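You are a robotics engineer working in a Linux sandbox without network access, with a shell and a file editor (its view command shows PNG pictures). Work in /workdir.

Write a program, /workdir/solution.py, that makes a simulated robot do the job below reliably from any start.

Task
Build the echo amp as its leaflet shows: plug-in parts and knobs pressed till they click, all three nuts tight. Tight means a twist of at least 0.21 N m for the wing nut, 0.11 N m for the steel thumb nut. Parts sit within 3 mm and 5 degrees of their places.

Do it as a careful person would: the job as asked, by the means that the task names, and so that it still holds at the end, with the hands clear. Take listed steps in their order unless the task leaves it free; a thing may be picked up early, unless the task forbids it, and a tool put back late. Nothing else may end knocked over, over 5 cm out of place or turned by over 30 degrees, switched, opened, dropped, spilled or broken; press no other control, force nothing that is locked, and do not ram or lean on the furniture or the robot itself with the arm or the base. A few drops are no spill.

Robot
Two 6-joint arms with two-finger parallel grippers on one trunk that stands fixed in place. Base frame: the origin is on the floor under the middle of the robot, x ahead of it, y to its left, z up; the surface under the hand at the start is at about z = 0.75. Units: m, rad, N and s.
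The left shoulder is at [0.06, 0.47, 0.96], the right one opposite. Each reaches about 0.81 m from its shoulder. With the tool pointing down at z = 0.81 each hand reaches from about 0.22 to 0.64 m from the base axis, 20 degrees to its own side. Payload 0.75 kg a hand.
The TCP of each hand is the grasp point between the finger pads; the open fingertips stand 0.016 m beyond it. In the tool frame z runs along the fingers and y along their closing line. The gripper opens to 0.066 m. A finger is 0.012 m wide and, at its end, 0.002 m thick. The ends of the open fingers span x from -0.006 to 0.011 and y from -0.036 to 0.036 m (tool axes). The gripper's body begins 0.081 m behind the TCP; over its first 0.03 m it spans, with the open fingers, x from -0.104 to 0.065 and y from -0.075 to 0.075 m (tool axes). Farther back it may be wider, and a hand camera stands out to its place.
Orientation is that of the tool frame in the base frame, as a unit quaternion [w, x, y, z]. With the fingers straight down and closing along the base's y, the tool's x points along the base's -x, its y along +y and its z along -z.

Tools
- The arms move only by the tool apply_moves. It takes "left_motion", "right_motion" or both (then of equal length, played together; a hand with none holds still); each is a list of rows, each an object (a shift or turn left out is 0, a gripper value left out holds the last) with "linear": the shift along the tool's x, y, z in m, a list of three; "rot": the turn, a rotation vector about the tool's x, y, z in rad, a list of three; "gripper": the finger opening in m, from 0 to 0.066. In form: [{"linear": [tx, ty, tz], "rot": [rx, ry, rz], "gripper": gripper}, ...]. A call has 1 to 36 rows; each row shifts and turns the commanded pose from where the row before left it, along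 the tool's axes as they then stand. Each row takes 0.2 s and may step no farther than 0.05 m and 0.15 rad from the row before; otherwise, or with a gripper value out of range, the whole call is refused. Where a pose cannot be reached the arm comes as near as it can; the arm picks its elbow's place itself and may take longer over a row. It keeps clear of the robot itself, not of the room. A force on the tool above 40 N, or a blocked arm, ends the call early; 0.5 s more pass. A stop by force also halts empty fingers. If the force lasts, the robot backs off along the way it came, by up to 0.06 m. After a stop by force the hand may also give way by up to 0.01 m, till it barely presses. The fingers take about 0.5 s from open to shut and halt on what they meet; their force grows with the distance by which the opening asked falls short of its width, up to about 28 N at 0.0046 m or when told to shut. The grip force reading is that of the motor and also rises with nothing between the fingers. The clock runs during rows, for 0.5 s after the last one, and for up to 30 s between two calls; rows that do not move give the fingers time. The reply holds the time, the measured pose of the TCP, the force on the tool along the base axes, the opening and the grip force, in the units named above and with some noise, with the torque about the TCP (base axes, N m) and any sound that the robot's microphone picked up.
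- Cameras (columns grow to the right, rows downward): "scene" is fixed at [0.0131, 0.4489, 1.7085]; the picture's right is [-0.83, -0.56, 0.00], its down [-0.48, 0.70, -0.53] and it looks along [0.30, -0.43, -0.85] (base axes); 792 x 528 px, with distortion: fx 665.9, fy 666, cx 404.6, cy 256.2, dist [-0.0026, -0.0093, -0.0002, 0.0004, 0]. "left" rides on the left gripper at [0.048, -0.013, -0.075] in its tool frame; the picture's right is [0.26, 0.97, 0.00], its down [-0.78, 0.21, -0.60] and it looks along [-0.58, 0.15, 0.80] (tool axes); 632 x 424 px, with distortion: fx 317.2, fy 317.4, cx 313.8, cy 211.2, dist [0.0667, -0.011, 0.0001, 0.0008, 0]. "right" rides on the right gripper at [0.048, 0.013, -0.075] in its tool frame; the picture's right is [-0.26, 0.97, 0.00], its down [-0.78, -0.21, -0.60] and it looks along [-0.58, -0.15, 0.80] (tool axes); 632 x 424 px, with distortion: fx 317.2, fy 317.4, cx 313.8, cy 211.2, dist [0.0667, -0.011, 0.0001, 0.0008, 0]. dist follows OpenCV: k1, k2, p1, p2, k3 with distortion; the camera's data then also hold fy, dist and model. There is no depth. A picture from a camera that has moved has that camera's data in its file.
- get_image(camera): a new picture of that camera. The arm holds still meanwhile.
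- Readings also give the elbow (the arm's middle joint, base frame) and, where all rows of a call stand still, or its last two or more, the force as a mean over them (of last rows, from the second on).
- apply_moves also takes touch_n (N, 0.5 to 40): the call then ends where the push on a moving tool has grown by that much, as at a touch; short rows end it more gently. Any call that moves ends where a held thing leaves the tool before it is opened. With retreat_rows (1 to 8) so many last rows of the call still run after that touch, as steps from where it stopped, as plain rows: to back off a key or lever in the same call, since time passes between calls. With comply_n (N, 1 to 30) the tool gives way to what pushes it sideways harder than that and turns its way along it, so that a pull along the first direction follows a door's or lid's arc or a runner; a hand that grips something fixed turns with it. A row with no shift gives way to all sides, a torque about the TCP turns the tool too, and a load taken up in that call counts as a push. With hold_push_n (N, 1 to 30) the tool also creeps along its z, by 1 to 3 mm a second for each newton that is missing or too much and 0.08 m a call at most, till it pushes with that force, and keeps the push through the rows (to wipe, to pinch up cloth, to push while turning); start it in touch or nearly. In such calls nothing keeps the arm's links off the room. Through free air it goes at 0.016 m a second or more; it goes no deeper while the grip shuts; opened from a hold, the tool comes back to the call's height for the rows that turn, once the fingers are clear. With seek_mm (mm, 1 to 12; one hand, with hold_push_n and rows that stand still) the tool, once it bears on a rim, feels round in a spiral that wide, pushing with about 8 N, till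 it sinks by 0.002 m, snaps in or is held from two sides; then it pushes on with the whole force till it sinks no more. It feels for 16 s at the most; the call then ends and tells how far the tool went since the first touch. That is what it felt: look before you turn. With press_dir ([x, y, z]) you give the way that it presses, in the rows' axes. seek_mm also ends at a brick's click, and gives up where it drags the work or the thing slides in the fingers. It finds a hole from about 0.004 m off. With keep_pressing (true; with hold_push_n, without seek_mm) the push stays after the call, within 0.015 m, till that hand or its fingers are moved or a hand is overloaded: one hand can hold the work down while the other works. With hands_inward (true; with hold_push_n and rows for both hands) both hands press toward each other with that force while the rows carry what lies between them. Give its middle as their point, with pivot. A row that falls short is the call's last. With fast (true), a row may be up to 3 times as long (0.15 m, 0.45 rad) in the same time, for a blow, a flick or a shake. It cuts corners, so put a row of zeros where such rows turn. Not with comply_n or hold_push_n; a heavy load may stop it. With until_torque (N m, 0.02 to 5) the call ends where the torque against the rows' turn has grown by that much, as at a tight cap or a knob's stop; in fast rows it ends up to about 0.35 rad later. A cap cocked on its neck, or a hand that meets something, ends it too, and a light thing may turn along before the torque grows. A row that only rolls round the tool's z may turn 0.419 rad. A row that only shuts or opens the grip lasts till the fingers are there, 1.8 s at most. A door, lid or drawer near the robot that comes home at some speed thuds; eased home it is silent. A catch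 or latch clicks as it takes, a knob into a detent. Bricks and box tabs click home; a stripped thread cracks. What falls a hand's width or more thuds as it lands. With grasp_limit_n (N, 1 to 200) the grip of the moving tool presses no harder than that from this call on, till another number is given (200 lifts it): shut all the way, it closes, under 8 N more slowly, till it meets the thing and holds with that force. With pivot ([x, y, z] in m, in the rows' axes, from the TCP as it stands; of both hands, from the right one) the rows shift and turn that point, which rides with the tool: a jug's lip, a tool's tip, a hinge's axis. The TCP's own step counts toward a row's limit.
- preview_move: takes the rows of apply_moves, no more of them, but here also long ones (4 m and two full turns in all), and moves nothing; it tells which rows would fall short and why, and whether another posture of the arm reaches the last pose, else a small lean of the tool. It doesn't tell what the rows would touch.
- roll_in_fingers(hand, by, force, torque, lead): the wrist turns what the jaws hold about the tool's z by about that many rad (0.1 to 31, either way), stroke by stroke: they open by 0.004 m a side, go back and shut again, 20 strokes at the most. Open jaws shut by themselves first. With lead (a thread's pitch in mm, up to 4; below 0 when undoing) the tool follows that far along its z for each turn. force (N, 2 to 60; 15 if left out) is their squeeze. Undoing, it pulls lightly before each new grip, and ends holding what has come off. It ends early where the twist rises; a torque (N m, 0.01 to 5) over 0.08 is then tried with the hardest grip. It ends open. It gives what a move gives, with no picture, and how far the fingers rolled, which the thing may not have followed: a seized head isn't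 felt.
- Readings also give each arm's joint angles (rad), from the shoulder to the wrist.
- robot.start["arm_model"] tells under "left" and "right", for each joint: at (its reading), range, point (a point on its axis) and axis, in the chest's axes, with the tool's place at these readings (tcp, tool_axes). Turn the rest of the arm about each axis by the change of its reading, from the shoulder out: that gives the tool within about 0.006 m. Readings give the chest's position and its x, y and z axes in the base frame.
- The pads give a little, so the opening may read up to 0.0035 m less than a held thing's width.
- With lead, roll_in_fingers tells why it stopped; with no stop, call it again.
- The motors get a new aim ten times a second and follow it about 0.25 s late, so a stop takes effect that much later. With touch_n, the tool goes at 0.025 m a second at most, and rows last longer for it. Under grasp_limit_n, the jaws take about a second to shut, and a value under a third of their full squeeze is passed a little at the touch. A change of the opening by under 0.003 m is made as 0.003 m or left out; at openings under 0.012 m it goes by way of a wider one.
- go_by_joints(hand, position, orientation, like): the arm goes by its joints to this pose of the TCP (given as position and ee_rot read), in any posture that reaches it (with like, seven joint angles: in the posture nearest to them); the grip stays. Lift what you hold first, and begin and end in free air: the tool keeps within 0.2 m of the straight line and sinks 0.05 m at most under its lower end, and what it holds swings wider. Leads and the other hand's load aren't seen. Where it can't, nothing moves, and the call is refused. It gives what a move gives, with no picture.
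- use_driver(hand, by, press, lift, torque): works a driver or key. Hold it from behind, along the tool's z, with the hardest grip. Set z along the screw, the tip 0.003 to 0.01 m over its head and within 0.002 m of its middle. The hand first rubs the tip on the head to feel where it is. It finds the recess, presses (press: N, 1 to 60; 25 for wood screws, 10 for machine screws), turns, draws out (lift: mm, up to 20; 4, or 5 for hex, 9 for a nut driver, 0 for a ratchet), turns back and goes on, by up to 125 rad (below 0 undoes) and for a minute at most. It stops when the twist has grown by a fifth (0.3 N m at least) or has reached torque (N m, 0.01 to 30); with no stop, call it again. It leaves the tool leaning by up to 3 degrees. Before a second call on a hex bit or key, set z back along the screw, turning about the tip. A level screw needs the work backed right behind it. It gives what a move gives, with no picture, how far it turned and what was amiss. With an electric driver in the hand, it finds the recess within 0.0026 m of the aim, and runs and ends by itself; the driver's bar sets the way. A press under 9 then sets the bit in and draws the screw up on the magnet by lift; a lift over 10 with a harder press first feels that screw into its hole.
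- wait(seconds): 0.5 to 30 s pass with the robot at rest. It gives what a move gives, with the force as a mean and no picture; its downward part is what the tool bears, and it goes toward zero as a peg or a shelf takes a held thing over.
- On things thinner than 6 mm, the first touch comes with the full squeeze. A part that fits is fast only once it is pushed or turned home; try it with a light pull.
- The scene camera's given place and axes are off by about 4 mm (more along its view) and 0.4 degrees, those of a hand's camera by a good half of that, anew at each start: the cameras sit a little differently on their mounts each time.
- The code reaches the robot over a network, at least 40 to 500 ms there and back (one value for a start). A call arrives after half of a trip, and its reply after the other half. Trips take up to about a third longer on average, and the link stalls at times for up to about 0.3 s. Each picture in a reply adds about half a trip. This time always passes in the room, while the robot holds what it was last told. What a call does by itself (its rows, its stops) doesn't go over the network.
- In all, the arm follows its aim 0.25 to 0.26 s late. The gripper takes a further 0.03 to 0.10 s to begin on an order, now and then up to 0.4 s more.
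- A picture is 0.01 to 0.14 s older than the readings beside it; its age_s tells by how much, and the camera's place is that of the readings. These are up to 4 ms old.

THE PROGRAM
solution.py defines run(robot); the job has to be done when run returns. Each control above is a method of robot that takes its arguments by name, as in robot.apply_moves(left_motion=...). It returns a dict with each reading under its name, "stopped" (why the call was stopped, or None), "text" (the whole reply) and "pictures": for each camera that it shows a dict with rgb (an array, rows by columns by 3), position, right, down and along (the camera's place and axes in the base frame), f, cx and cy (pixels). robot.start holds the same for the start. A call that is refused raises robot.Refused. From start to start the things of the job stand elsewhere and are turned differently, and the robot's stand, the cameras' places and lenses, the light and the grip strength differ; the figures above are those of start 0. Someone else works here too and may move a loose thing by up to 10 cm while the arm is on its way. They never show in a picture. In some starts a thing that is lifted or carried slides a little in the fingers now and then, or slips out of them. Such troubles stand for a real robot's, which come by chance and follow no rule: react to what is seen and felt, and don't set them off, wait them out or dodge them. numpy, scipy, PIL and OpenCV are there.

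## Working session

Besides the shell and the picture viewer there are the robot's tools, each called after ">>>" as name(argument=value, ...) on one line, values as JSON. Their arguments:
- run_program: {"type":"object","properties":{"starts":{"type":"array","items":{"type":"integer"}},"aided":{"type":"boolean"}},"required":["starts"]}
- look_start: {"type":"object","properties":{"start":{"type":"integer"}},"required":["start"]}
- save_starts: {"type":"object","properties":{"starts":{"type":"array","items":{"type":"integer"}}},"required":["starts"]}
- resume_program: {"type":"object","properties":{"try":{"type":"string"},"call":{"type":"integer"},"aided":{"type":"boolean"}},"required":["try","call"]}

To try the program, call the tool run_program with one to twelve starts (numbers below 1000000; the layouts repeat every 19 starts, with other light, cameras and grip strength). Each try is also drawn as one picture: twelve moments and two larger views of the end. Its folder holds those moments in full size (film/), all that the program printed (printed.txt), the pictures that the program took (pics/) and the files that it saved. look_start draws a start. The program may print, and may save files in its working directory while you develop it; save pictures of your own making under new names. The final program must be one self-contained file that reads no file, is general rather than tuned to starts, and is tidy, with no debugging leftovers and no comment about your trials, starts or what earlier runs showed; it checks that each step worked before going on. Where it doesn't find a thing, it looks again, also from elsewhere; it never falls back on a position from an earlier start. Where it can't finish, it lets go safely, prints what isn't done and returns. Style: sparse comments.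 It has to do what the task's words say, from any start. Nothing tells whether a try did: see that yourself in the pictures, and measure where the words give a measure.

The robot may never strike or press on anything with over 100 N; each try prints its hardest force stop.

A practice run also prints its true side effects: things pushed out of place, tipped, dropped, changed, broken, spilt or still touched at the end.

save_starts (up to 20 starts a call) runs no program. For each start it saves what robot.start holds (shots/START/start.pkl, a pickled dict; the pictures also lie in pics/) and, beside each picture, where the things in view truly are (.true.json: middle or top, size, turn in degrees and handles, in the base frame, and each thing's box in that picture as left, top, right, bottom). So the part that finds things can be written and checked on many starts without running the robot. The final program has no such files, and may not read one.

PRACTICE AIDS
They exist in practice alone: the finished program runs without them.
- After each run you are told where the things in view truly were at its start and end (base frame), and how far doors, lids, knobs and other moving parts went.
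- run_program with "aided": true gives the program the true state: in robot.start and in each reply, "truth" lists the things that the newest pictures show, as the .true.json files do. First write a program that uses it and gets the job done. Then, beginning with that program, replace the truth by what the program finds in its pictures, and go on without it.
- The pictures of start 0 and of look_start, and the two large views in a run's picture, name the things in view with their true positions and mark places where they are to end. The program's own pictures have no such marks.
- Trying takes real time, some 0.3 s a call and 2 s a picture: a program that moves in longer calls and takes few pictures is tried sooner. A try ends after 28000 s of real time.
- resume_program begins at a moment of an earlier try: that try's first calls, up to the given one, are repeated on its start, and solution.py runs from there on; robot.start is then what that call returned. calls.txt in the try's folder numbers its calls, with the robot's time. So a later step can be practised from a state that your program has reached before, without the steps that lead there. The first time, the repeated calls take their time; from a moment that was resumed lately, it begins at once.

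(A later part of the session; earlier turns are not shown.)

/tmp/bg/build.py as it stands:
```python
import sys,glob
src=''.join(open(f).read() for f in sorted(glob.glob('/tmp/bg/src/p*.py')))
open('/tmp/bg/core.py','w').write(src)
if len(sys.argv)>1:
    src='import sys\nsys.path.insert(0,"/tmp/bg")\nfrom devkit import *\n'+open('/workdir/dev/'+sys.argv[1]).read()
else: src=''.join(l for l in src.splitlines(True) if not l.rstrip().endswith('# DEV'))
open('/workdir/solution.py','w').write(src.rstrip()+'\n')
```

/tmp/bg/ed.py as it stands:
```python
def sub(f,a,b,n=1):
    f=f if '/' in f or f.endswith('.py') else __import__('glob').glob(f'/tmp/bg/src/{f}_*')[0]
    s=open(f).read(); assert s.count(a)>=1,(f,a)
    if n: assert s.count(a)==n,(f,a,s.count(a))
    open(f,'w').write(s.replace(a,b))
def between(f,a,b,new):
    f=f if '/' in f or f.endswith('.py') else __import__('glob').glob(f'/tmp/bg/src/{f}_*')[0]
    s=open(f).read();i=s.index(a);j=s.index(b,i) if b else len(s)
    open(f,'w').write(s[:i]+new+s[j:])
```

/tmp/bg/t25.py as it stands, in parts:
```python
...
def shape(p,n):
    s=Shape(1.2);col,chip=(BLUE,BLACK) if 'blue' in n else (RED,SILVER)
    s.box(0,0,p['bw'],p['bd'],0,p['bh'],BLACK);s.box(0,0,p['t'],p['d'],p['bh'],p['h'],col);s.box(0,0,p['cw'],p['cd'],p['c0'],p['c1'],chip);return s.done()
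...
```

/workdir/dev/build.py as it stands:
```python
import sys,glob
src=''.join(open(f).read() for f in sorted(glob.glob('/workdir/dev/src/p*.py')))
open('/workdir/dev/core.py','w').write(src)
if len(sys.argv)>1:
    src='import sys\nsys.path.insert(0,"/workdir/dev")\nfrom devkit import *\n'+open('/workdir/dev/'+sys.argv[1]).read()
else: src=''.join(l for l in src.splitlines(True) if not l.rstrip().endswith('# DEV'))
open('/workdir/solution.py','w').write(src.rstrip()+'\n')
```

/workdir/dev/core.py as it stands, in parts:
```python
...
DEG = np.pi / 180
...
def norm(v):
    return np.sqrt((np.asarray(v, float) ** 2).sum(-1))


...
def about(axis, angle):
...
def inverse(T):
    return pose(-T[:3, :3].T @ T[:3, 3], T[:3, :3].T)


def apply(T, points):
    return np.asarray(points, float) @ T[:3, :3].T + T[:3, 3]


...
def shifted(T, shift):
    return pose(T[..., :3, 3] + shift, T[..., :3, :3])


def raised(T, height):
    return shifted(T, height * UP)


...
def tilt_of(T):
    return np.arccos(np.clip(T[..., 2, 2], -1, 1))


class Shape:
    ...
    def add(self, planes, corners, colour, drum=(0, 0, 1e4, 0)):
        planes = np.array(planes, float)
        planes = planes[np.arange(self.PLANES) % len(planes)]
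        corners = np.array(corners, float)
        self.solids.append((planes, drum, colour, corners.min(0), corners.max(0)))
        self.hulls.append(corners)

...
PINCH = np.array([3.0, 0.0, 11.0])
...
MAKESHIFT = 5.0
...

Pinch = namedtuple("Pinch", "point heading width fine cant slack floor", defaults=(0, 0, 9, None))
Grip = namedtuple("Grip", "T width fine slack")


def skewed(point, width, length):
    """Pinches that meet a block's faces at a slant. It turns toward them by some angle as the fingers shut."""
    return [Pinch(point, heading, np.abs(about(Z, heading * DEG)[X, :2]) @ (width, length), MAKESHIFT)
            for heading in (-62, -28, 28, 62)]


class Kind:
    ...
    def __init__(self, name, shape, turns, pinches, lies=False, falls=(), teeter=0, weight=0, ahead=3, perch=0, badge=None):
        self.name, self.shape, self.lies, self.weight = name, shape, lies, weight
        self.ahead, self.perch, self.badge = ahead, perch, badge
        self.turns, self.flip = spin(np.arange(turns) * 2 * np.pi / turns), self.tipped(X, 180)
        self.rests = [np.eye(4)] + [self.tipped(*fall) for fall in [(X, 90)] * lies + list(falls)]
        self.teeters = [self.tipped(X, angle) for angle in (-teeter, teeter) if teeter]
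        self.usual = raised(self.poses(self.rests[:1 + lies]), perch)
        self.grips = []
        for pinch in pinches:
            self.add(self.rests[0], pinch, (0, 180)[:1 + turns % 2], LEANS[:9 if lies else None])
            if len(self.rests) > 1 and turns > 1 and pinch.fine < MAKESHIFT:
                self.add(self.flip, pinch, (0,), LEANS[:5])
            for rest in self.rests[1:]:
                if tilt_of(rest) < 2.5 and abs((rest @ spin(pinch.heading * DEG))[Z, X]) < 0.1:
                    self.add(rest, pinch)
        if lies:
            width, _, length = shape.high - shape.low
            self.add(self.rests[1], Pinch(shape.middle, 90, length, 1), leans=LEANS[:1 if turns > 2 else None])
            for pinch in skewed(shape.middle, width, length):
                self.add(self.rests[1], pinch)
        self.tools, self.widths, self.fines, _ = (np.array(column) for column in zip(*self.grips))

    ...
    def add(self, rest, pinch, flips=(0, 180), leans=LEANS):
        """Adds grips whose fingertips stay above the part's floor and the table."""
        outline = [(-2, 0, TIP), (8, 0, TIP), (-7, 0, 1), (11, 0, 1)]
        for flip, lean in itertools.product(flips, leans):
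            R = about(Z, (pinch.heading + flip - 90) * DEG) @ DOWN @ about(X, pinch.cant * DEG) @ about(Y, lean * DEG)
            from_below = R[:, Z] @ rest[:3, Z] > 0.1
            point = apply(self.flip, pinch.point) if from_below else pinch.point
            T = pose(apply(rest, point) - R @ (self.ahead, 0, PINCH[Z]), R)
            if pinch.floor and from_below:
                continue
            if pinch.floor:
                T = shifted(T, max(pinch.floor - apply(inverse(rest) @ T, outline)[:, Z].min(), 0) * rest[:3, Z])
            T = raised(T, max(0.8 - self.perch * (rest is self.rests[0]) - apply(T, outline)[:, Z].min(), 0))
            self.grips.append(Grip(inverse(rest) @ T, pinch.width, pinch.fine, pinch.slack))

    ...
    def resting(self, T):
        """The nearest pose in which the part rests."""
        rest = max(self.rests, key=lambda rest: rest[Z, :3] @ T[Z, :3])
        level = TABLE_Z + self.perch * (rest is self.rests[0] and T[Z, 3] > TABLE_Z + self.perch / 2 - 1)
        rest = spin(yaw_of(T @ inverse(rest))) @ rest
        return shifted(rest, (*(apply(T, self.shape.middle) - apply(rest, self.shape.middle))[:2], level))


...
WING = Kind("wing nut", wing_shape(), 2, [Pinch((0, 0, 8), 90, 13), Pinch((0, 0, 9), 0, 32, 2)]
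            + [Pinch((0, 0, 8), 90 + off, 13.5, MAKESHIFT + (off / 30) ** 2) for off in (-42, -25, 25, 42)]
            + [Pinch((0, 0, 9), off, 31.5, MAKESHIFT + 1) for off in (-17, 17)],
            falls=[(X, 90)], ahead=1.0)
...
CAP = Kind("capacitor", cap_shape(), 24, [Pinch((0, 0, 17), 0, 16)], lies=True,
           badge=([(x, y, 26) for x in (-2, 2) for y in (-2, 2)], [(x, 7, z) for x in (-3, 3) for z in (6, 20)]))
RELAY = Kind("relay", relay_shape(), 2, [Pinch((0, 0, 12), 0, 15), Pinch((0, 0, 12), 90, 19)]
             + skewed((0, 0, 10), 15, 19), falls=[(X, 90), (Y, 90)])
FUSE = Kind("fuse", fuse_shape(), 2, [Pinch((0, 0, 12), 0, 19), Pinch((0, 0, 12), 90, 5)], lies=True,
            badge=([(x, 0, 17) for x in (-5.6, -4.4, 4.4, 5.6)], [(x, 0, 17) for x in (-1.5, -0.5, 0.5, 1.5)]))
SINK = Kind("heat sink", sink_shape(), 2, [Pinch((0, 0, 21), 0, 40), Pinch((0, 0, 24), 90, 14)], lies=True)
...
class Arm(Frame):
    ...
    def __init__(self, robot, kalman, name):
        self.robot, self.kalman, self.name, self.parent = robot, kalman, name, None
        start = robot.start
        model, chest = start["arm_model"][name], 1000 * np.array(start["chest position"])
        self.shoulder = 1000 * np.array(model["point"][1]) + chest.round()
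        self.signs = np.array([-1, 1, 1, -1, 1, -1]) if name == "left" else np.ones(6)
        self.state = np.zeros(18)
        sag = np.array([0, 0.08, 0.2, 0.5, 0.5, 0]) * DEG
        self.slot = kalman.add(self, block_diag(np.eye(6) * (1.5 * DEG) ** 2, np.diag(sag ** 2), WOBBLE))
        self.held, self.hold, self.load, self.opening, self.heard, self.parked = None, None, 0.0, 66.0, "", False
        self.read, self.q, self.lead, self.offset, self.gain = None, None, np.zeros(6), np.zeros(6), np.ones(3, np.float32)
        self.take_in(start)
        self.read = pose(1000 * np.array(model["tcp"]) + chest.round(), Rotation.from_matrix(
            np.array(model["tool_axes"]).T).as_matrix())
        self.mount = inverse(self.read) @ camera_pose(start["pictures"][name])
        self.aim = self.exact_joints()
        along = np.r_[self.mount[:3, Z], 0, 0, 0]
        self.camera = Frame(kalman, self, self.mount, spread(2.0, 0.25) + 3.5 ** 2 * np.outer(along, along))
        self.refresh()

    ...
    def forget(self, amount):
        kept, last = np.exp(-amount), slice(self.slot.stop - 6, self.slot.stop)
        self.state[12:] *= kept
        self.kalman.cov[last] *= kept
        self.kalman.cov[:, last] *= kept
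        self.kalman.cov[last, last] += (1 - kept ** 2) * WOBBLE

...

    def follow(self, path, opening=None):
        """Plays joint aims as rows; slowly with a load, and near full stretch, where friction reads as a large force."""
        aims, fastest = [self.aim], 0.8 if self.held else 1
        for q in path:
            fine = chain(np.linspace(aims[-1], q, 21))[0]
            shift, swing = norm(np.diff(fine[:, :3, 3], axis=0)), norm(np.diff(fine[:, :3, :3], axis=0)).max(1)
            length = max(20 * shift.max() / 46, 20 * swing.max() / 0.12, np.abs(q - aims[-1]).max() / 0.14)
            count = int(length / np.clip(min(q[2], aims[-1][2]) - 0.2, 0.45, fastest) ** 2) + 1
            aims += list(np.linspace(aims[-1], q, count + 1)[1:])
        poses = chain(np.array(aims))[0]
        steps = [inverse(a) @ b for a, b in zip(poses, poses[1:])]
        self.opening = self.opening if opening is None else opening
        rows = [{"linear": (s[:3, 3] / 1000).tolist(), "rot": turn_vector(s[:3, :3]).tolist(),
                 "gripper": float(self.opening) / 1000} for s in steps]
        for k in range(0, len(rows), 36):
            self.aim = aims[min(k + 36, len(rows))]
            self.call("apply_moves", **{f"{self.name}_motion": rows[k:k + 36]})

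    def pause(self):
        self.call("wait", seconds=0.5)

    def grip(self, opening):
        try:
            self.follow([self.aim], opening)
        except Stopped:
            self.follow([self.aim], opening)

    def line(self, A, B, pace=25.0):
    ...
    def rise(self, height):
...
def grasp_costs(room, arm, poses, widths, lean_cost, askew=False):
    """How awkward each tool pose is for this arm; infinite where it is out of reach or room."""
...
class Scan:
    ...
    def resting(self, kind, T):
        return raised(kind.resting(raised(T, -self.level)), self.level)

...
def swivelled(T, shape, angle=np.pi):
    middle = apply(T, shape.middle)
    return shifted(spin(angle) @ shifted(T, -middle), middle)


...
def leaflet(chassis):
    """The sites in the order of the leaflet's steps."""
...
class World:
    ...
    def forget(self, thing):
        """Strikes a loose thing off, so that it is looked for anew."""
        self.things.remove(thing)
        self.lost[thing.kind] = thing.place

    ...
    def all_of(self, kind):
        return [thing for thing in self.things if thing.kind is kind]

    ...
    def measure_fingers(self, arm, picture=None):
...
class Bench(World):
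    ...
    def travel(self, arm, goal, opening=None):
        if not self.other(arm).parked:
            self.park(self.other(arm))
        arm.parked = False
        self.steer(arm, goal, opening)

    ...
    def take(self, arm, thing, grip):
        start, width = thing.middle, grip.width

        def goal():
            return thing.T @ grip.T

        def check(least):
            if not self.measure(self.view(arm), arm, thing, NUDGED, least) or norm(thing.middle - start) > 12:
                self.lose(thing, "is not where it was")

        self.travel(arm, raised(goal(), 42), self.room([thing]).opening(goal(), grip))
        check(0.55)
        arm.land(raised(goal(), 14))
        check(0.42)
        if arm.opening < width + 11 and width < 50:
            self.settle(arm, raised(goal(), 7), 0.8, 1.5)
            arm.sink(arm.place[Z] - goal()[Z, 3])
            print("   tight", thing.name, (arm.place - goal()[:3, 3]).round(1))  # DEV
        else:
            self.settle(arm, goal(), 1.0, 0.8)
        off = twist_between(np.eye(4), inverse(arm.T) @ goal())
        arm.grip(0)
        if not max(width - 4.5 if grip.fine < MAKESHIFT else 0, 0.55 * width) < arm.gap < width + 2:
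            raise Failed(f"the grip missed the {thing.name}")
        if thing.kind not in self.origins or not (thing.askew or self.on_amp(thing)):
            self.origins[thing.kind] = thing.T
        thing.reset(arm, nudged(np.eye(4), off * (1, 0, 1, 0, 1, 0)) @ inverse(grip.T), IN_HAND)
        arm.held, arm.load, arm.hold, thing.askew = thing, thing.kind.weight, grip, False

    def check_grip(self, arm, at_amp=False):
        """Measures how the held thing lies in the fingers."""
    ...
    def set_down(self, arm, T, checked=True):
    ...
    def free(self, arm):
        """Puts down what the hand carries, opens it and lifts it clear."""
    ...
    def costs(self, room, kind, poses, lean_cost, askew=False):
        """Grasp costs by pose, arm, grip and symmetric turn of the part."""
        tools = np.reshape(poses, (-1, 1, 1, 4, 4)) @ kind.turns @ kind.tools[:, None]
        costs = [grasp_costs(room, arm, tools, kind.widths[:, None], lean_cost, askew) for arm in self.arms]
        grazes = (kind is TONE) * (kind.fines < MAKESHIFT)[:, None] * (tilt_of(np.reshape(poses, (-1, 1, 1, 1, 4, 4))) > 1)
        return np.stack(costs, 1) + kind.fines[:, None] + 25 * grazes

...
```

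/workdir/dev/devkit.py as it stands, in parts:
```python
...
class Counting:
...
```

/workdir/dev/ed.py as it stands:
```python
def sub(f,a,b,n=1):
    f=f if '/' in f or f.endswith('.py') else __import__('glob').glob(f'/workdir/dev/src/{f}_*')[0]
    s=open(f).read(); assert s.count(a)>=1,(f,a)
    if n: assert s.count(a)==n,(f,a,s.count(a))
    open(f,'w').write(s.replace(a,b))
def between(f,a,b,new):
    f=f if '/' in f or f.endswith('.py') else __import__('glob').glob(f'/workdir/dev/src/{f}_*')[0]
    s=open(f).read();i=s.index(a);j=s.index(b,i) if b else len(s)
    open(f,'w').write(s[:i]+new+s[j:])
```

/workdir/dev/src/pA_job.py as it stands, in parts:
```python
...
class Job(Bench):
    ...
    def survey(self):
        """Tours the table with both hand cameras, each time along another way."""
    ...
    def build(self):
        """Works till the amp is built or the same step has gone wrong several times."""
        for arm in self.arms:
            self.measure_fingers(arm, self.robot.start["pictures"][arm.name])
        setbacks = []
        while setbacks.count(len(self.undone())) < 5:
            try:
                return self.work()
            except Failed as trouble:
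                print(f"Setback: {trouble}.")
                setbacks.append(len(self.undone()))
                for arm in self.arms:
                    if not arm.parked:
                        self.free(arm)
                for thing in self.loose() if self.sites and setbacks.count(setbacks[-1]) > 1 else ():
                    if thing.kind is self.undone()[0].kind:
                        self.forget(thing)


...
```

```bash
cd /workdir; grep -B4 "grip missed" runs/073_start291/log.txt | head -30; grep "miss" runs/073_start291/res.txt runs/073_start293/res.txt | head; cd dev; cat > _p.py <<'E'
from ed import *
sub('p2','''Pinch = namedtuple("Pinch", "point heading width fine cant slack floor", defaults=(0, 0, 9, None))
Grip = namedtuple("Grip", "T width fine slack")
''','''Pinch = namedtuple("Pinch", "point heading width fine cant slack floor gentle", defaults=(0, 0, 9, None, False))
Grip = namedtuple("Grip", "T width fine slack gentle")
''')
sub('p2','''    """Pinches that meet a block's faces at a slant. It turns toward them by some angle as the fingers shut."""
    return [Pinch(point, heading, np.abs(about(Z, heading * DEG)[X, :2]) @ (width, length), MAKESHIFT)
            for heading in (-62, -28, 28, 62)]
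''','''    """Pinches at a slant to a block's faces, which turn it square, and across its corners. In between it would jump out."""
    corner = np.arctan2(length, width) / DEG
    return [Pinch(point, side * heading, about(Z, heading * DEG)[:2, X] @ (width, length), MAKESHIFT + fine, gentle=True)
            for heading, fine in ((0.4 * corner, 0), (corner, 1.5), (54 + 0.4 * corner, 0)) for side in (-1, 1)]
''')
sub('p2','''pinch.width, pinch.fine, pinch.slack))''','''pinch.width, pinch.fine, pinch.slack, pinch.gentle))''')
sub('p2','''self.tools, self.widths, self.fines, _ = ''','''self.tools, self.widths, self.fines, *_ = ''')
sub('p5','''    def follow(self, path, opening=None):''','''    def follow(self, path, opening=None, **options):''')
sub('p5','''**{f"{self.name}_motion": rows[k:k + 36]})''','''**{f"{self.name}_motion": rows[k:k + 36]}, **options)''')
sub('p5','''    def grip(self, opening):
        try:
            self.follow([self.aim], opening)
        except Stopped:
            self.follow([self.aim], opening)
''','''    def grip(self, opening, gently=False):
        options = {"grasp_limit_n": 8 if gently else 200} if gently or self.gentle else {}
        try:
            self.follow([self.aim], opening, **options)
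        except Stopped:
            self.follow([self.aim], opening, **options)
        self.gentle = gently
        if gently:
            self.pause()
''')
sub('p5','''        self.held, self.hold, self.load, self.opening, self.heard, self.parked = None, None, 0.0, 66.0, "", False
''','''        self.held, self.hold, self.load, self.opening, self.gentle = None, None, 0.0, 66.0, False
        self.heard, self.parked = "", False
''')
sub('p9','''        arm.grip(0)
        if not max(''','''        arm.grip(0, grip.gentle)
        if not max(''')
E
python3 _p.py
cat > e24.py <<'E'
import random
def run(robot):
    sys.stdout=open('log.txt','w',buffering=1)
    rng=random.Random(int(robot.start['pictures']['scene']['rgb'].sum()))
    b=Job(Counting(robot));Job.keep=lambda *a:None
    for arm in b.arms: b.measure_fingers(arm,robot.start['pictures'][arm.name])
    b.survey();b.sites=leaflet(b.chassis)
    res=open('res.txt','w',buffering=1)
    for h,w in [(o,31.5) for o in(-10,10)]+[(90+o,13.5) for o in (-55,55)]:
        WING.add(WING.rests[0],Pinch((0,0,8.5),h,w,MAKESHIFT))
    WING.tools,WING.widths,WING.fines,*_=(np.array(c) for c in zip(*WING.grips))
    t0=time.time();n=0;homes={}
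    for n in range(90):
        if time.time()-t0>850: break
        kind=rng.choice([WING,WING,WING,WING,FUSE,RELAY,CAP,SINK])
        if not b.all_of(kind):
            try: b.survey()
            except Failed: pass
            continue
        f=rng.choice(b.all_of(kind));home=homes.setdefault(kind,f.T)
        if kind is CAP: home=f.T
        room=b.room([f]);c=b.costs(room,kind,f.T,.0)[0]
        P=f.T@kind.turns[None]@kind.tools[:,None];lean=180-tilt_of(P)/DEG
        ok=np.argwhere(np.isfinite(c)&(kind.fines>=MAKESHIFT)[:,None]&(lean>22)&(lean<42)&(c<kind.fines[:,None]+1.5))
        if not len(ok): continue
        a,g,t=ok[rng.randrange(len(ok))];arm=b.arms[a];f.local=f.local@kind.turns[t];G=kind.grips[g]._replace(gentle=rng.random()<.5)
        T=f.T@G.T;ax=[v for v in f.T[:3,:3].T if abs(v[2])<.5][0];skew=round(np.degrees(np.arccos(min(1,abs(ax@T[:3,Y])))))
        out='ok';gap=-1;slid=-1;gap2=-1;before=f.middle
        try:
            out='miss';b.take(arm,f,G);gap=arm.gap
            out='lift';arm.rise(20);b.check_grip(arm)
            slid=norm(apply(f.local@G.T,PINCH)-PINCH)
            out='carry';room=b.room([f])
            base=shifted(kind.resting(f.T),(apply(home,f.shape.middle)-f.middle)*(1,1,0))
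            poses=np.array([swivelled(base,f.shape,a) for a in np.arange(0,6.28,.1)])
            cs=grasp_costs(room,arm,poses@inverse(f.local),G.width,0.3)
            k=rng.choice(list(np.nonzero(cs<=cs.min()+1.5)[0]))
            arm.rise(50);b.travel(arm,raised(poses[k]@inverse(f.local),25));gap2=arm.gap
            out='down';b.set_down(arm,poses[k]);out='ok'
        except Failed as e:
            print('FAIL',repr(e));gap2=arm.gap
            print(kind.name.split()[-1],skew,int(G.gentle),out,round(G.width,1),round(lean[g,t]),round(gap,1),round(gap2,1),round(slid,1),str(e)[:70],file=res)
            try:
                b.free(arm)
                if f in b.things: b.forget(f)
                b.survey()
                near=[norm(x.middle-before) for x in b.all_of(kind)]
                print('   then',np.round(near),file=res)
            except Failed as e: print('   lost',file=res)
            continue
        print(kind.name.split()[-1],skew,int(G.gentle),out,round(G.width,1),round(lean[g,t]),round(gap,1),round(gap2,1),round(slid,1),file=res)
    sys.stdout=OUT;print('trials',n)
E
python3 build.py e24.py; sed -n 1,161p src/pA_job.py
```

```text
  v6 r|fuse 0.85/73 1.0 0.1
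  v7 r|fuse 0.80/71 0.4 0.5
  v8 r|fuse 0.91/89 3.1 0.3
  v9 r|fuse 0.99/68 0.3 0.1
FAIL Failed('the grip missed the fuse')
--
  v21 r|fuse 0.77/84 0.3 0.2
  v22 r|fuse 0.80/84 0.9 0.4
  v23 r|fuse 0.85/97 3.4 0.5
  v24 r|fuse 0.98/106 0.3 0.1
FAIL Failed('the grip missed the fuse')
--
  v52 r|fuse 0.70/64 0.4 0.1
  v53 r|fuse 0.73/63 0.5 0.7
  v54 r|fuse 0.72/71 4.7 0.2
  v55 r|fuse 0.98/57 0.1 0.2
FAIL Failed('the grip missed the fuse')
--
  v76 r|fuse 0.87/67 0.4 0.1
  v77 r|fuse 0.95/73 0.2 1.1
  v78 r|fuse 0.99/76 4.4 0.4
  v79 r|fuse 1.00/68 0.2 0.2
FAIL Failed('the grip missed the fuse')
--
  v83 r|fuse 0.95/78 0.1 0.1
  v84 r|fuse 0.71/59 3.7 15.6
  v85 r|fuse 0.91/107 5.1 1.9
  v86 r|fuse 0.83/83 0.5 0.3
FAIL Failed('the grip missed the fuse')
runs/073_start291/res.txt:72.0 6 -40 miss -1 -1 - - -1 moved fw 0.0 side 0.0
runs/073_start291/res.txt:48.0 6 -32 miss -1 -1 - - -1 moved fw 0.0 side 0.0
runs/073_start291/res.txt:18.0 6 -40 miss -1 -1 - - -1 moved fw 0.0 side 0.0
runs/073_start291/res.txt:36.0 6 -40 miss -1 -1 - - -1 moved fw 0.2 side 2.8
runs/073_start291/res.txt:72.0 6 -32 miss -1 -1 - - -1 moved fw 0.0 side 0.0
runs/073_start293/res.txt:48.0 6 -32 miss -1 -1 - - -1 moved fw -0.1 side 3.2
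# ---------------------------------------------------------------- the job

# Where a hand goes to survey its side of the table: x, y, z, yaw and lean in degrees.
TOUR = ([(320, 120, 1090, 0, 8)] + [(270, y, 960, 0, 0) for y in (20, 190, 360, 520)]
        + [(400, y, 950, 0, 12) for y in (450, 250, 70)]
        + [(480, y, 970, 90, 18) for y in (130, 250, 370)] + [(480, y, 970, -90, 18) for y in (400, 280, 160)])


class Job(Bench):
    def __init__(self, robot):
        super().__init__(robot)
        self.tours = 0

    def survey(self):
        """Tours the table with both hand cameras, each time along another way."""
        shots, offset = [], about(Z, 2.4 * self.tours) @ (30, 0, -15) * (self.tours > 0)
        self.tours += 1
        for arm in self.arms:
            side = np.sign(arm.shoulder[Y])
            for x, y, z, yaw, lean in TOUR:
                R = about(Y, -lean * DEG) @ about(Z, side * (yaw + offset[Y] / 2) * DEG) @ DOWN
                self.travel(arm, pose((x, side * y, z) + offset, R), 66)
                shots.append((arm, arm.reply, arm.picture()))
        self.keep(shots)  # DEV
        try:
            self.take_stock(shots)
        finally:
            for arm in self.arms:
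                arm.pause()

    def toll(self, site, shifts):
        """How awkward it is for either arm to bring its part to a site, with the chassis shifted in these ways."""
        kind, room, tolls = site.kind, self.room(self.things), []
        for arm in self.arms:
            far = norm((site.T[:3, 3] + shifts - arm.shoulder)[:, :2]) + 20 * (kind is HOOD)
            handed = all(norm((thing.place - arm.shoulder)[:2]) > 700 for thing in self.all_of(kind))
            tolls.append((np.maximum(far - 550, 0) / 30) ** 2 + 50 * (site.torque > 0) * (far > 580)
                         + handed * (1.5 + kind.shape.radius / 25))
            if kind.shape.radius > 50 and self.all_of(kind):
                tools = kind.tools[(kind.fines < MAKESHIFT) & (tilt_of(kind.tools) > 2.4)]
                widths = kind.widths[(kind.fines < MAKESHIFT) & (tilt_of(kind.tools) > 2.4)]
                there = grasp_costs(room, arm, shifted(site.T, shifts)[:, None] @ tools, widths, 2.0).min(1)
                here = grasp_costs(room, arm, self.all_of(kind)[0].T @ kind.tools, kind.widths, 0.3).min()
                tolls[-1] += 50 * np.isinf(there) + kind.shape.radius / 8 * np.isinf(here)
        return np.min(tolls, 0)

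    def berth(self, chassis):
        """The shift of the chassis that brings its sites best into reach, and the loose things in its way."""
        shifts = np.array([(x, y, 0) for x in range(-220, 50, 10) for y in range(-150, 160, 10)], float)
        steps = np.linspace(0, 1, 13)[:, None, None, None]
        movable = [thing for thing in self.loose() if thing.kind.perch < 2]
        sole = apply(chassis.T, chassis.shape.footprint(0, 18))
        free = self.room(movable + [chassis]).free_radius(sole + steps * shifts[:, None]).min(2)
        clear = (free[2:] >= np.clip(free[0] - 1, 2, 10)).all(0) | ~shifts.any(1)
        shifts, hinders = shifts[clear], []
        cost = norm(shifts) / 80 + np.maximum(16 - free[-1, clear], 0) / 8 + 0.7 * shifts.any(1)
        cost += sum(self.toll(site, shifts) for site in self.sites)
        for thing in movable:
            points = apply(inverse(chassis.T), apply(thing.T, thing.shape.points) - steps * shifts[:, None])
            gap = (np.abs(points[..., :2]) - chassis.shape.high[:2]).max(-1).min(2)
            hinders.append((gap < np.minimum(gap[0] - 1, 12)).any(0) | (gap[-1] < 14) & (thing.kind is not HOOD))
            cost += {TONE: 3, HOOD: 8}.get(thing.kind, 1) * hinders[-1]
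        best = cost.argmin()
        print("   berth", shifts[best], round(cost[best], 1), [thing.name for thing, hinder in zip(movable, hinders) if hinder[best]])  # DEV
        return shifts[best], [thing for thing, hinder in zip(movable, hinders) if hinder[best]]

    def make_room(self):
        """Clears the way and slides the chassis to where both hands reach it."""
        chassis = self.chassis
        for _ in range(3):
            shift, hindrances = self.berth(chassis)
            lane = apply(chassis.T, chassis.shape.footprint(20))
            self.clear_away(hindrances, [np.r_[lane, lane + shift]])
            if not shift.any():
                return
            self.haul(chassis, shifted(chassis.T, shift))

    def pick(self, site):
        """The part for a site. Like parts are shared out from right to left."""
        spare = sorted((thing for thing in self.loose() if thing.kind is site.kind), key=lambda thing: thing.place[Y])
        places = sorted(other.T[Y, 3] for other in self.sites if other.kind is site.kind and not other.part)
        if not spare:
            screens = [thing for thing in self.loose() if thing.kind is HOOD and self.in_vain == 2]
            self.clear_away(screens, [apply(hood.T, hood.shape.footprint(-30)) for hood in screens])
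            raise Failed(f"no {site.kind.name} is in sight")
        for thing in spare:
            if site.miss(thing)[0] < 12:
                return thing
        return spare[min(places.index(site.T[Y, 3]), len(spare) - 1)]

    def fill(self, site):
        """Does one step of the leaflet. A part that will not click is taken out, and turned over if it may be upside down."""
        thing = site.part or self.pick(site)
        if site.kind is HOOD and not site.part:
            self.make_way(thing, site.T)
        for _ in range(3):
            if not site.part:
                self.insert(thing, site)
            if site.torque:
                self.screw(site)
            elif site.clicks and not site.done:
                self.push_home(site)
            if site.done:
                return self.reseat(site)
            site.disown()
            if not site.clicks:
                break
            if thing.two_way:
                thing.local = thing.local @ site.kind.flip
        raise Failed(f"the {site.kind.name} is not seated")

    def reseat(self, site):
        """Presses the plug-in parts round a site again if one was heard to come loose."""
        if "pop" in site.arm.heard:
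            for other in self.sites:
                if other.clicks and other.done and norm(other.T[:3, 3] - site.T[:3, 3]) < 45:
                    other.done = False
                    self.push_home(other)
                    other.done = True

    def work(self):
        """Goes on from where the job stands."""
        self.survey()
        if not any(site.part for site in self.sites):
            if self.missing():
                self.survey()
            self.sites = leaflet(self.chassis)
            self.make_room()
        for site in self.undone():
            self.fill(site)

    def undone(self):
        return [site for site in self.sites if not site.done]

    def build(self):
        """Works till the amp is built or the same step has gone wrong several times."""
        for arm in self.arms:
            self.measure_fingers(arm, self.robot.start["pictures"][arm.name])
        setbacks = []
        while setbacks.count(len(self.undone())) < 5:
            try:
                return self.work()
            except Failed as trouble:
                print(f"Setback: {trouble}.")
                setbacks.append(len(self.undone()))
                for arm in self.arms:
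                    if not arm.parked:
                        self.free(arm)
                for thing in self.loose() if self.sites and setbacks.count(setbacks[-1]) > 1 else ():
                    if thing.kind is self.undone()[0].kind:
                        self.forget(thing)


def run(robot):
    job = Job(robot)
    job.build()
    for arm in job.arms:
        with suppress(Failed):
            job.park(arm)
    undone = [site.kind.name for site in job.undone()] if job.sites else ["everything"]
    print("Not done: " + ", ".join(undone) + "." if undone else "The amp is built.")
```

>>> run_program(starts=[285,291,293,286,287,290], aided=true)

```text
start 285: the program ran to its end; ended at 1976 s after 1310 calls; force stops 0; side effects: none; picture: runs/074_start285/film.png
truly, at the start (base frame, m): amplifier chassis middle [0.466, -0.03, 0.786], turned -88.0 degrees; ring transformer middle [0.346, 0.15, 0.763], turned -51.0 degrees; clamp disc middle [0.307, -0.032, 0.754], turned -39.0 degrees; main board middle [0.513, -0.228, 0.764], turned -90.0 degrees; tone board middle [0.512, -0.314, 0.772], turned 0.0 degrees; amplifier hood middle [0.488, 0.214, 0.795], turned 89.0 degrees; wing nut middle [0.394, 0.392, 0.757], turned -120.0 degrees; capacitor middle [0.454, -0.504, 0.758], turned 93.0 degrees; capacitor middle [0.373, -0.202, 0.758], turned 28.0 degrees; heat sink middle [0.578, -0.266, 0.757], turned -21.0 degrees; relay middle [0.313, -0.348, 0.758], turned 6.0 degrees; blue player module middle [0.311, -0.207, 0.769], turned -108.0 degrees; red radio module middle [0.297, -0.25, 0.769], turned -108.0 degrees; flat fuse middle [0.597, -0.384, 0.753], turned 28.0 degrees; steel thumb nut middle [0.387, -0.346, 0.755],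 turned -18.0 degrees; amplifier knob middle [0.514, 0.354, 0.758], turned -56.0 degrees
truly, at the end (base frame, m): amplifier chassis middle [0.466, -0.03, 0.786], turned -88.0 degrees; ring transformer middle [0.346, 0.15, 0.763], turned -51.0 degrees; clamp disc middle [0.307, -0.032, 0.754], turned -39.0 degrees; main board middle [0.513, -0.228, 0.764], turned -90.0 degrees; tone board middle [0.512, -0.314, 0.772], turned 0.0 degrees; amplifier hood middle [0.488, 0.214, 0.795], turned 89.0 degrees; wing nut middle [0.372, 0.372, 0.756], turned 71.0 degrees; capacitor middle [0.467, -0.515, 0.758], turned 123.0 degrees; capacitor middle [0.373, -0.191, 0.758], turned 121.0 degrees; heat sink middle [0.578, -0.266, 0.757], turned -21.0 degrees; relay middle [0.315, -0.347, 0.758], turned -70.0 degrees; blue player module middle [0.311, -0.207, 0.769], turned -108.0 degrees; red radio module middle [0.297, -0.25, 0.769], turned -108.0 degrees; flat fuse middle [0.597, -0.385, 0.753], turned 55.0 degrees; steel thumb nut middle [0.387, -0.346, 0.755], turned -18.0 degrees; amplifier knob middle [0.511, 0.402, 0.758], turned -126.0 degrees
trials 89

start 291: the program ran to its end; ended at 2444 s after 1437 calls; force stops 0; side effects: none; picture: runs/074_start291/film.png
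truly, at the start (base frame, m): amplifier chassis middle [0.504, -0.016, 0.786], turned -99.0 degrees; ring transformer middle [0.36, 0.205, 0.763], turned -21.0 degrees; clamp disc middle [0.489, 0.401, 0.754], turned -152.0 degrees; main board middle [0.556, -0.227, 0.764], turned -94.0 degrees; tone board middle [0.369, -0.484, 0.775], turned 94.0 degrees; amplifier hood middle [0.533, 0.239, 0.795], turned -91.0 degrees; wing nut middle [0.417, 0.334, 0.757], turned 25.0 degrees; capacitor middle [0.552, -0.429, 0.758], turned -139.0 degrees; capacitor middle [0.498, -0.348, 0.758], turned -6.0 degrees; heat sink middle [0.677, -0.468, 0.757], turned -121.0 degrees; relay middle [0.435, -0.444, 0.758], turned -157.0 degrees; blue player module middle [0.366, -0.234, 0.769], turned -64.0 degrees; red radio module middle [0.386, -0.275, 0.769], turned -64.0 degrees; flat fuse middle [0.33, -0.405, 0.753], turned -6.0 degrees; steel thumb nut middle [0.488, -0.172, 0.755], turned 86.0 degrees; steel thumb nut middle [0.386, -0.369, 0.755], turned -94.0 degrees
truly, at the end (base frame, m): amplifier chassis middle [0.504, -0.016, 0.786], turned -99.0 degrees; ring transformer middle [0.36, 0.205, 0.763], turned -21.0 degrees; clamp disc middle [0.489, 0.401, 0.754], turned -152.0 degrees; main board middle [0.556, -0.227, 0.764], turned -94.0 degrees; tone board middle [0.369, -0.484, 0.775], turned 94.0 degrees; amplifier hood middle [0.541, 0.24, 0.795], turned -95.0 degrees; wing nut middle [0.421, 0.333, 0.757], turned 106.0 degrees; capacitor middle [0.55, -0.433, 0.758], turned -22.0 degrees; capacitor middle [0.499, -0.35, 0.758], turned -39.0 degrees; heat sink middle [0.672, -0.464, 0.757], turned -83.0 degrees; relay middle [0.437, -0.443, 0.758], turned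 81.0 degrees; blue player module middle [0.366, -0.234, 0.769], turned -64.0 degrees; red radio module middle [0.386, -0.275, 0.769], turned -64.0 degrees; flat fuse middle [0.333, -0.402, 0.753], turned 85.0 degrees; steel thumb nut middle [0.488, -0.172, 0.755], turned 86.0 degrees; steel thumb nut middle [0.386, -0.369, 0.755], turned -94.0 degrees
trials 47

start 293: the program ran to its end; ended at 2244 s after 1514 calls; force stops 1, the hardest at 40 N; side effects: none; picture: runs/074_start293/film.png
truly, at the start (base frame, m): amplifier chassis middle [0.463, 0.06, 0.786], turned -88.0 degrees; ring transformer middle [0.308, 0.195, 0.763], turned -32.0 degrees; clamp disc middle [0.302, 0.328, 0.754], turned -61.0 degrees; main board middle [0.489, -0.137, 0.764], turned -89.0 degrees; tone board middle [0.61, -0.268, 0.772], turned 113.0 degrees; amplifier hood middle [0.483, 0.332, 0.795], turned -90.0 degrees; wing nut middle [0.376, 0.361, 0.757], turned 13.0 degrees; capacitor middle [0.325, -0.363, 0.758], turned 49.0 degrees; capacitor middle [0.378, -0.299, 0.758], turned -107.0 degrees; heat sink middle [0.395, -0.38, 0.757], turned 96.0 degrees; relay middle [0.485, -0.244, 0.758], turned -154.0 degrees; blue player module middle [0.342, -0.133, 0.769], turned -101.0 degrees; red radio module middle [0.333, -0.177, 0.769], turned -101.0 degrees; flat fuse middle [0.529, -0.257, 0.753], turned -120.0 degrees; steel thumb nut middle [0.407, -0.076, 0.755], turned 117.0 degrees; steel thumb nut middle [0.526, -0.326, 0.755], turned 55.0 degrees
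truly, at the end (base frame, m): amplifier chassis middle [0.463, 0.06, 0.786], turned -88.0 degrees; ring transformer middle [0.308, 0.195, 0.763], turned -32.0 degrees; clamp disc middle [0.302, 0.328, 0.754], turned -61.0 degrees; main board middle [0.489, -0.137, 0.764], turned -89.0 degrees; tone board middle [0.61, -0.268, 0.772], turned 113.0 degrees; amplifier hood middle [0.507, 0.326, 0.795], turned -94.0 degrees; wing nut middle [0.378, 0.361, 0.757], turned -107.0 degrees; capacitor middle [0.324, -0.372, 0.758], turned -108.0 degrees; capacitor middle [0.382, -0.301, 0.758], turned -106.0 degrees; heat sink middle [0.396, -0.381, 0.757], turned 118.0 degrees; relay middle [0.485, -0.246, 0.758], turned -131.0 degrees; blue player module middle [0.342, -0.133, 0.769], turned -101.0 degrees; red radio module middle [0.333, -0.177, 0.769], turned -101.0 degrees; steel thumb nut middle [0.407, -0.076, 0.755], turned 117.0 degrees; amplifier knob middle [0.646, 0.375, 0.758], turned -121.0 degrees; amplifier knob middle [0.386, 0.193, 0.758], turned -18.0 degrees
trials 53

start 286: the program ran to its end; ended at 2046 s after 1314 calls; force stops 0; side effects: none; picture: runs/074_start286/film.png
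truly, at the start (base frame, m): amplifier chassis middle [0.47, 0.07, 0.786], turned -94.0 degrees; ring transformer middle [0.318, 0.172, 0.763], turned 83.0 degrees; clamp disc middle [0.32, 0.277, 0.754], turned 170.0 degrees; main board middle [0.489, -0.134, 0.764], turned -92.0 degrees; tone board middle [0.402, -0.305, 0.772], turned -1.0 degrees; amplifier hood middle [0.47, 0.344, 0.795], turned -95.0 degrees; wing nut middle [0.282, 0.361, 0.757], turned 53.0 degrees; capacitor middle [0.503, -0.407, 0.758], turned -17.0 degrees; capacitor middle [0.415, -0.365, 0.758], turned 134.0 degrees; heat sink middle [0.313, -0.241, 0.757], turned 54.0 degrees; relay middle [0.59, -0.277, 0.758], turned 67.0 degrees; blue player module middle [0.367, -0.086, 0.769], turned -91.0 degrees; red radio module middle [0.366, -0.131, 0.769], turned -91.0 degrees; flat fuse middle [0.62, -0.206, 0.753], turned 120.0 degrees; steel thumb nut middle [0.284, -0.419, 0.755], turned 71.0 degrees; steel thumb nut middle [0.318, 0.031, 0.755], turned 78.0 degrees
truly, at the end (base frame, m): amplifier chassis middle [0.47, 0.07, 0.786], turned -94.0 degrees; ring transformer middle [0.318, 0.172, 0.763], turned 83.0 degrees; clamp disc middle [0.32, 0.277, 0.754], turned 170.0 degrees; main board middle [0.489, -0.134, 0.764], turned -92.0 degrees; tone board middle [0.402, -0.305, 0.772], turned -1.0 degrees; amplifier hood middle [0.47, 0.344, 0.795], turned -95.0 degrees; wing nut middle [0.319, 0.39, 0.757], turned -121.0 degrees; capacitor middle [0.506, -0.408, 0.758], turned 55.0 degrees; capacitor middle [0.42, -0.365, 0.758], turned -109.0 degrees; heat sink middle [0.324, 0.091, 0.757], turned 180.0 degrees; relay middle [0.59, -0.276, 0.758], turned 21.0 degrees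; blue player module middle [0.367, -0.086, 0.769], turned -91.0 degrees; red radio module middle [0.366, -0.131, 0.769], turned -91.0 degrees; flat fuse middle [0.619, -0.204, 0.753], turned 110.0 degrees; steel thumb nut middle [0.284, -0.419, 0.755], turned 71.0 degrees; steel thumb nut middle [0.318, 0.031, 0.755], turned 78.0 degrees
trials 31

start 287: the program ran to its end; ended at 2215 s after 1397 calls; force stops 1, the hardest at 40 N; side effects: none; picture: runs/074_start287/film.png
truly, at the start (base frame, m): amplifier chassis middle [0.477, 0.076, 0.786], turned -91.0 degrees; ring transformer middle [0.308, 0.159, 0.763], turned 76.0 degrees; clamp disc middle [0.375, 0.258, 0.754], turned -113.0 degrees; main board middle [0.491, -0.127, 0.764], turned -86.0 degrees; tone board middle [0.326, -0.288, 0.772], turned 88.0 degrees; amplifier hood middle [0.446, 0.42, 0.795], turned 94.0 degrees; wing nut middle [0.465, 0.25, 0.757], turned 121.0 degrees; capacitor middle [0.558, -0.266, 0.758], turned -174.0 degrees; capacitor middle [0.285, -0.352, 0.758], turned 50.0 degrees; heat sink middle [0.432, -0.284, 0.757], turned -163.0 degrees; relay middle [0.544, -0.333, 0.758], turned 80.0 degrees; blue player module middle [0.295, -0.086, 0.769], turned -86.0 degrees; red radio module middle [0.299, -0.131, 0.769], turned -86.0 degrees; flat fuse middle [0.311, 0.031, 0.753], turned -166.0 degrees; steel thumb nut middle [0.35, -0.403, 0.755], turned -132.0 degrees; steel thumb nut middle [0.662, -0.366, 0.755], turned 173.0 degrees
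truly, at the end (base frame, m): amplifier chassis middle [0.477, 0.076, 0.786], turned -91.0 degrees; ring transformer middle [0.308, 0.159, 0.763], turned 76.0 degrees; clamp disc middle [0.375, 0.258, 0.754], turned -113.0 degrees; main board middle [0.491, -0.127, 0.764], turned -86.0 degrees; tone board middle [0.326, -0.287, 0.772], turned 88.0 degrees; amplifier hood middle [0.446, 0.42, 0.795], turned 94.0 degrees; wing nut middle [0.47, 0.247, 0.757], turned -176.0 degrees; capacitor middle [0.559, -0.267, 0.758], turned 50.0 degrees; relay middle [0.543, -0.336, 0.758], turned 112.0 degrees; blue player module middle [0.295, -0.086, 0.769], turned -86.0 degrees; red radio module middle [0.299, -0.131, 0.769], turned -86.0 degrees; flat fuse middle [0.312, 0.03, 0.753], turned -100.0 degrees; steel thumb nut middle [0.662, -0.366, 0.755], turned 173.0 degrees; amplifier knob middle [0.282, 0.235, 0.758], turned 52.0 degrees; amplifier knob middle [0.645, 0.483, 0.758], turned 153.0 degrees; amplifier knob middle [0.645, 0.399, 0.758], turned 179.0 degrees
trials 41

start 290: the program ran to its end; ended at 1652 s after 1216 calls; force stops 1, the hardest at 40 N; side effects: none; picture: runs/074_start290/film.png
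truly, at the start (base frame, m): amplifier chassis middle [0.453, 0.072, 0.786], turned -90.0 degrees; ring transformer middle [0.33, 0.153, 0.763], turned -103.0 degrees; clamp disc middle [0.351, 0.318, 0.754], turned -145.0 degrees; main board middle [0.525, -0.117, 0.764], turned -91.0 degrees; tone board middle [0.529, -0.234, 0.772], turned 170.0 degrees; amplifier hood middle [0.473, 0.327, 0.795], turned -90.0 degrees; wing nut middle [0.549, 0.142, 0.757], turned 84.0 degrees; capacitor middle [0.29, -0.153, 0.758], turned -123.0 degrees; capacitor middle [0.474, -0.306, 0.758], turned -31.0 degrees; heat sink middle [0.306, -0.33, 0.757], turned 77.0 degrees; relay middle [0.542, -0.334, 0.758], turned -122.0 degrees; blue player module middle [0.357, -0.093, 0.769], turned -78.0 degrees; red radio module middle [0.367, -0.137, 0.769], turned -78.0 degrees; flat fuse middle [0.297, -0.107, 0.753], turned 132.0 degrees; steel thumb nut middle [0.377, -0.336, 0.755], turned 119.0 degrees; steel thumb nut middle [0.274, -0.193, 0.755], turned 27.0 degrees
truly, at the end (base frame, m): amplifier chassis middle [0.453, 0.072, 0.786], turned -90.0 degrees; ring transformer middle [0.33, 0.153, 0.763], turned -103.0 degrees; clamp disc middle [0.351, 0.318, 0.754], turned -145.0 degrees; main board middle [0.525, -0.117, 0.764], turned -91.0 degrees; tone board middle [0.529, -0.234, 0.772], turned 170.0 degrees; amplifier hood middle [0.473, 0.327, 0.795], turned -90.0 degrees; wing nut middle [0.549, 0.142, 0.757], turned 84.0 degrees; capacitor middle [0.295, -0.149, 0.758], turned 68.0 degrees; capacitor middle [0.491, -0.316, 0.758], turned -131.0 degrees; heat sink middle [0.305, -0.33, 0.757], turned 69.0 degrees; relay middle [0.542, -0.336, 0.758], turned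 -96.0 degrees; blue player module middle [0.357, -0.093, 0.769], turned -78.0 degrees; red radio module middle [0.367, -0.137, 0.769], turned -78.0 degrees; flat fuse middle [0.298, -0.103, 0.753], turned -58.0 degrees; steel thumb nut middle [0.377, -0.336, 0.755], turned 119.0 degrees; steel thumb nut middle [0.274, -0.193, 0.755], turned 27.0 degrees
trials 89
```

```bash
cd /workdir; cat runs/074_*/res.txt | grep -v "^ " | awk '{s=$2; if(s>45 && $1!="nut") s=90-s; k=$1" "int((s+3)/6)*6" g"$3; n[k]++; c[k" "$4]++; os[$4]=1; if($4=="ok"){sl[k]+=$9}} END{for(k in n){t=k" n="n[k]; for(o in os) if(c[k" "o]) t=t" "o":"c[k" "o]; if(c[k" ok"]) t=t" slid "int(10*sl[k]/c[k" ok"])/10; print t}}' | sort -k1,1 -k2,2n; echo; for d in runs/074_*; do echo $d; grep -v " ok " $d/res.txt; done
```

```text
capacitor 12 g0 n=19 ok:19 slid 1.1
capacitor 12 g1 n=12 miss:1 lift:1 ok:10 slid 1.5
capacitor 24 g0 n=7 ok:7 slid 2.1
capacitor 24 g1 n=2 ok:2 slid 4.6
capacitor 30 g0 n=2 ok:2 slid 0.6
capacitor 30 g1 n=5 ok:5 slid 0.7
fuse 18 g0 n=23 miss:1 carry:2 ok:20 slid 2.5
fuse 18 g1 n=18 ok:18 slid 2.4
fuse 42 g0 n=9 ok:9 slid 0.8
fuse 42 g1 n=5 miss:2 ok:3 slid 0.8
nut 12 g0 n=5 ok:5 slid 1.1
nut 12 g1 n=10 miss:1 ok:9 slid 1.3
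nut 18 g0 n=6 miss:2 carry:1 ok:3 slid 1.2
nut 18 g1 n=6 miss:1 ok:5 slid 1.3
nut 36 g0 n=10 down:1 lift:1 ok:8 slid 2.7
nut 36 g1 n=9 down:2 ok:7 slid 2.5
nut 48 g0 n=6 miss:1 ok:5 slid 1.5
nut 48 g1 n=12 miss:1 down:1 ok:10 slid 1.2
nut 66 g0 n=6 ok:6 slid 1.2
nut 66 g1 n=9 miss:1 ok:8 slid 1.1
relay 18 g0 n=7 ok:7 slid 2.2
relay 18 g1 n=12 ok:12 slid 2.1
relay 24 g0 n=4 ok:4 slid 2.4
relay 24 g1 n=4 lift:1 ok:3 slid 1.7
relay 36 g0 n=8 ok:8 slid 1.1
relay 36 g1 n=10 ok:10 slid 0.9
sink 18 g0 n=3 carry:1 ok:2 slid 3
sink 18 g1 n=4 ok:4 slid 1.7
sink 24 g0 n=6 down:1 lift:1 ok:4 slid 2.1
sink 24 g1 n=3 lift:1 ok:2 slid 1.4
sink 42 g0 n=5 ok:5 slid 0.6
sink 42 g1 n=5 ok:5 slid 1.7

runs/074_start285
nut 48 1 miss 13.5 24 -1 23.1 -1 the grip missed the wing nut
   then [1.]
nut 17 0 carry 31.5 24 29.9 0.0 0.9 stopped in row 11 (left hand): the held thing left the tool; the comma
   then [27.]
capacitor 77 1 lift 28.8 39 30.4 15.2 -1 the capacitor is not in the fingers as it was
   then [334.   2.]
fuse 71 0 carry 22.3 32 15.8 15.8 3.1 no free way for the arm
   then [3.]
fuse 17 0 carry 22.9 24 17.8 17.8 2.2 no free way for the arm
   then [3.]
runs/074_start286
nut 65 1 miss 13.5 32 -1 17.4 -1 the grip missed the wing nut
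   then [2.]
nut 35 1 down 13.5 32 12.4 31.3 2.1 the wing nut did not stay as it was set down
   then [8.]
sink 69 0 lift 44.0 32 31.0 31.0 -1 the heat sink is not in the fingers as it was
   then [332.]
nut 48 0 miss 13.5 24 -1 0.0 -1 the grip missed the wing nut
   then [0.]
sink 15 0 carry 47.1 24 38.7 38.7 5.3 no free way for the arm
   then [22.]
nut 48 1 down 13.5 32 12.7 23.6 0.9 the wing nut did not stay as it was set down
   then [4.]
nut 35 0 down 13.5 32 11.5 11.5 1.7 stopped (left hand): the arm was blocked (hand on the robot's body); t
   then [48.]
runs/074_start287
sink 69 1 lift 44.0 32 31.7 31.7 -1 the heat sink is not in the fingers as it was
   then [24.]
nut 17 1 miss 31.5 24 -1 12.2 -1 the grip missed the wing nut
   then [3.]
fuse 42 1 miss 25.4 24 -1 43.6 -1 the fuse is not where it was
   then [69.]
capacitor 77 1 miss 28.8 31 -1 42.5 -1 stopped (right hand): the force on the tool passed its limit at 40 N (
   then [284.   1.]
nut 10 1 miss 31.5 24 -1 2.5 -1 the grip missed the wing nut
   then [12.]
nut 35 0 lift 13.5 32 11.5 11.5 -1 the wing nut is not in the fingers as it was
   then [8.]
runs/074_start290
fuse 71 0 miss 22.3 40 -1 0.0 -1 the grip missed the fuse
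   then [3.]
sink 69 0 down 44.0 40 31.0 61.9 1.8 the heat sink did not stay as it was set down
   then [4.]
runs/074_start291
nut 17 0 miss 31.5 32 -1 1.9 -1 the grip missed the wing nut
   then [17.]
relay 21 1 lift 20.7 24 14.6 14.6 -1 the relay is not in the fingers as it was
   then [28.]
nut 17 0 miss 31.5 32 -1 1.5 -1 the grip missed the wing nut
   then [18.]
runs/074_start293
fuse 42 1 miss 25.4 24 -1 35.4 -1 the fuse is not where it was
   then [84.]
nut 35 1 down 13.5 32 12.2 31.2 2.6 the wing nut did not stay as it was set down
   then [4.]
```

```bash
cd /workdir/dev; cat > _p.py <<'E'
from ed import *
sub('p2','''    return [Pinch(point, side * heading, about(Z, heading * DEG)[:2, X] @ (width, length), MAKESHIFT + fine, gentle=True)
            for heading, fine in ((0.4 * corner, 0), (corner, 1.5), (54 + 0.4 * corner, 0)) for side in (-1, 1)]
''','''    return [Pinch(point, side * heading, about(Z, heading * DEG)[:2, X] @ (width, length), MAKESHIFT + across, gentle=across)
            for heading, across in ((0.4 * corner, False), (corner, True), (54 + 0.4 * corner, False)) for side in (-1, 1)]
''')
sub('p2','''for off in (-42, -25, 25, 42)]''','''for off in (-55, -42, -25, 25, 42, 55)]''')
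sub('p2','''for off in (-17, 17)]''','''for off in (-10, 10)]''')
E
python3 _p.py; python3 build.py e16.py; cat e16.py
```

```text
def run(robot): drive(robot)
```

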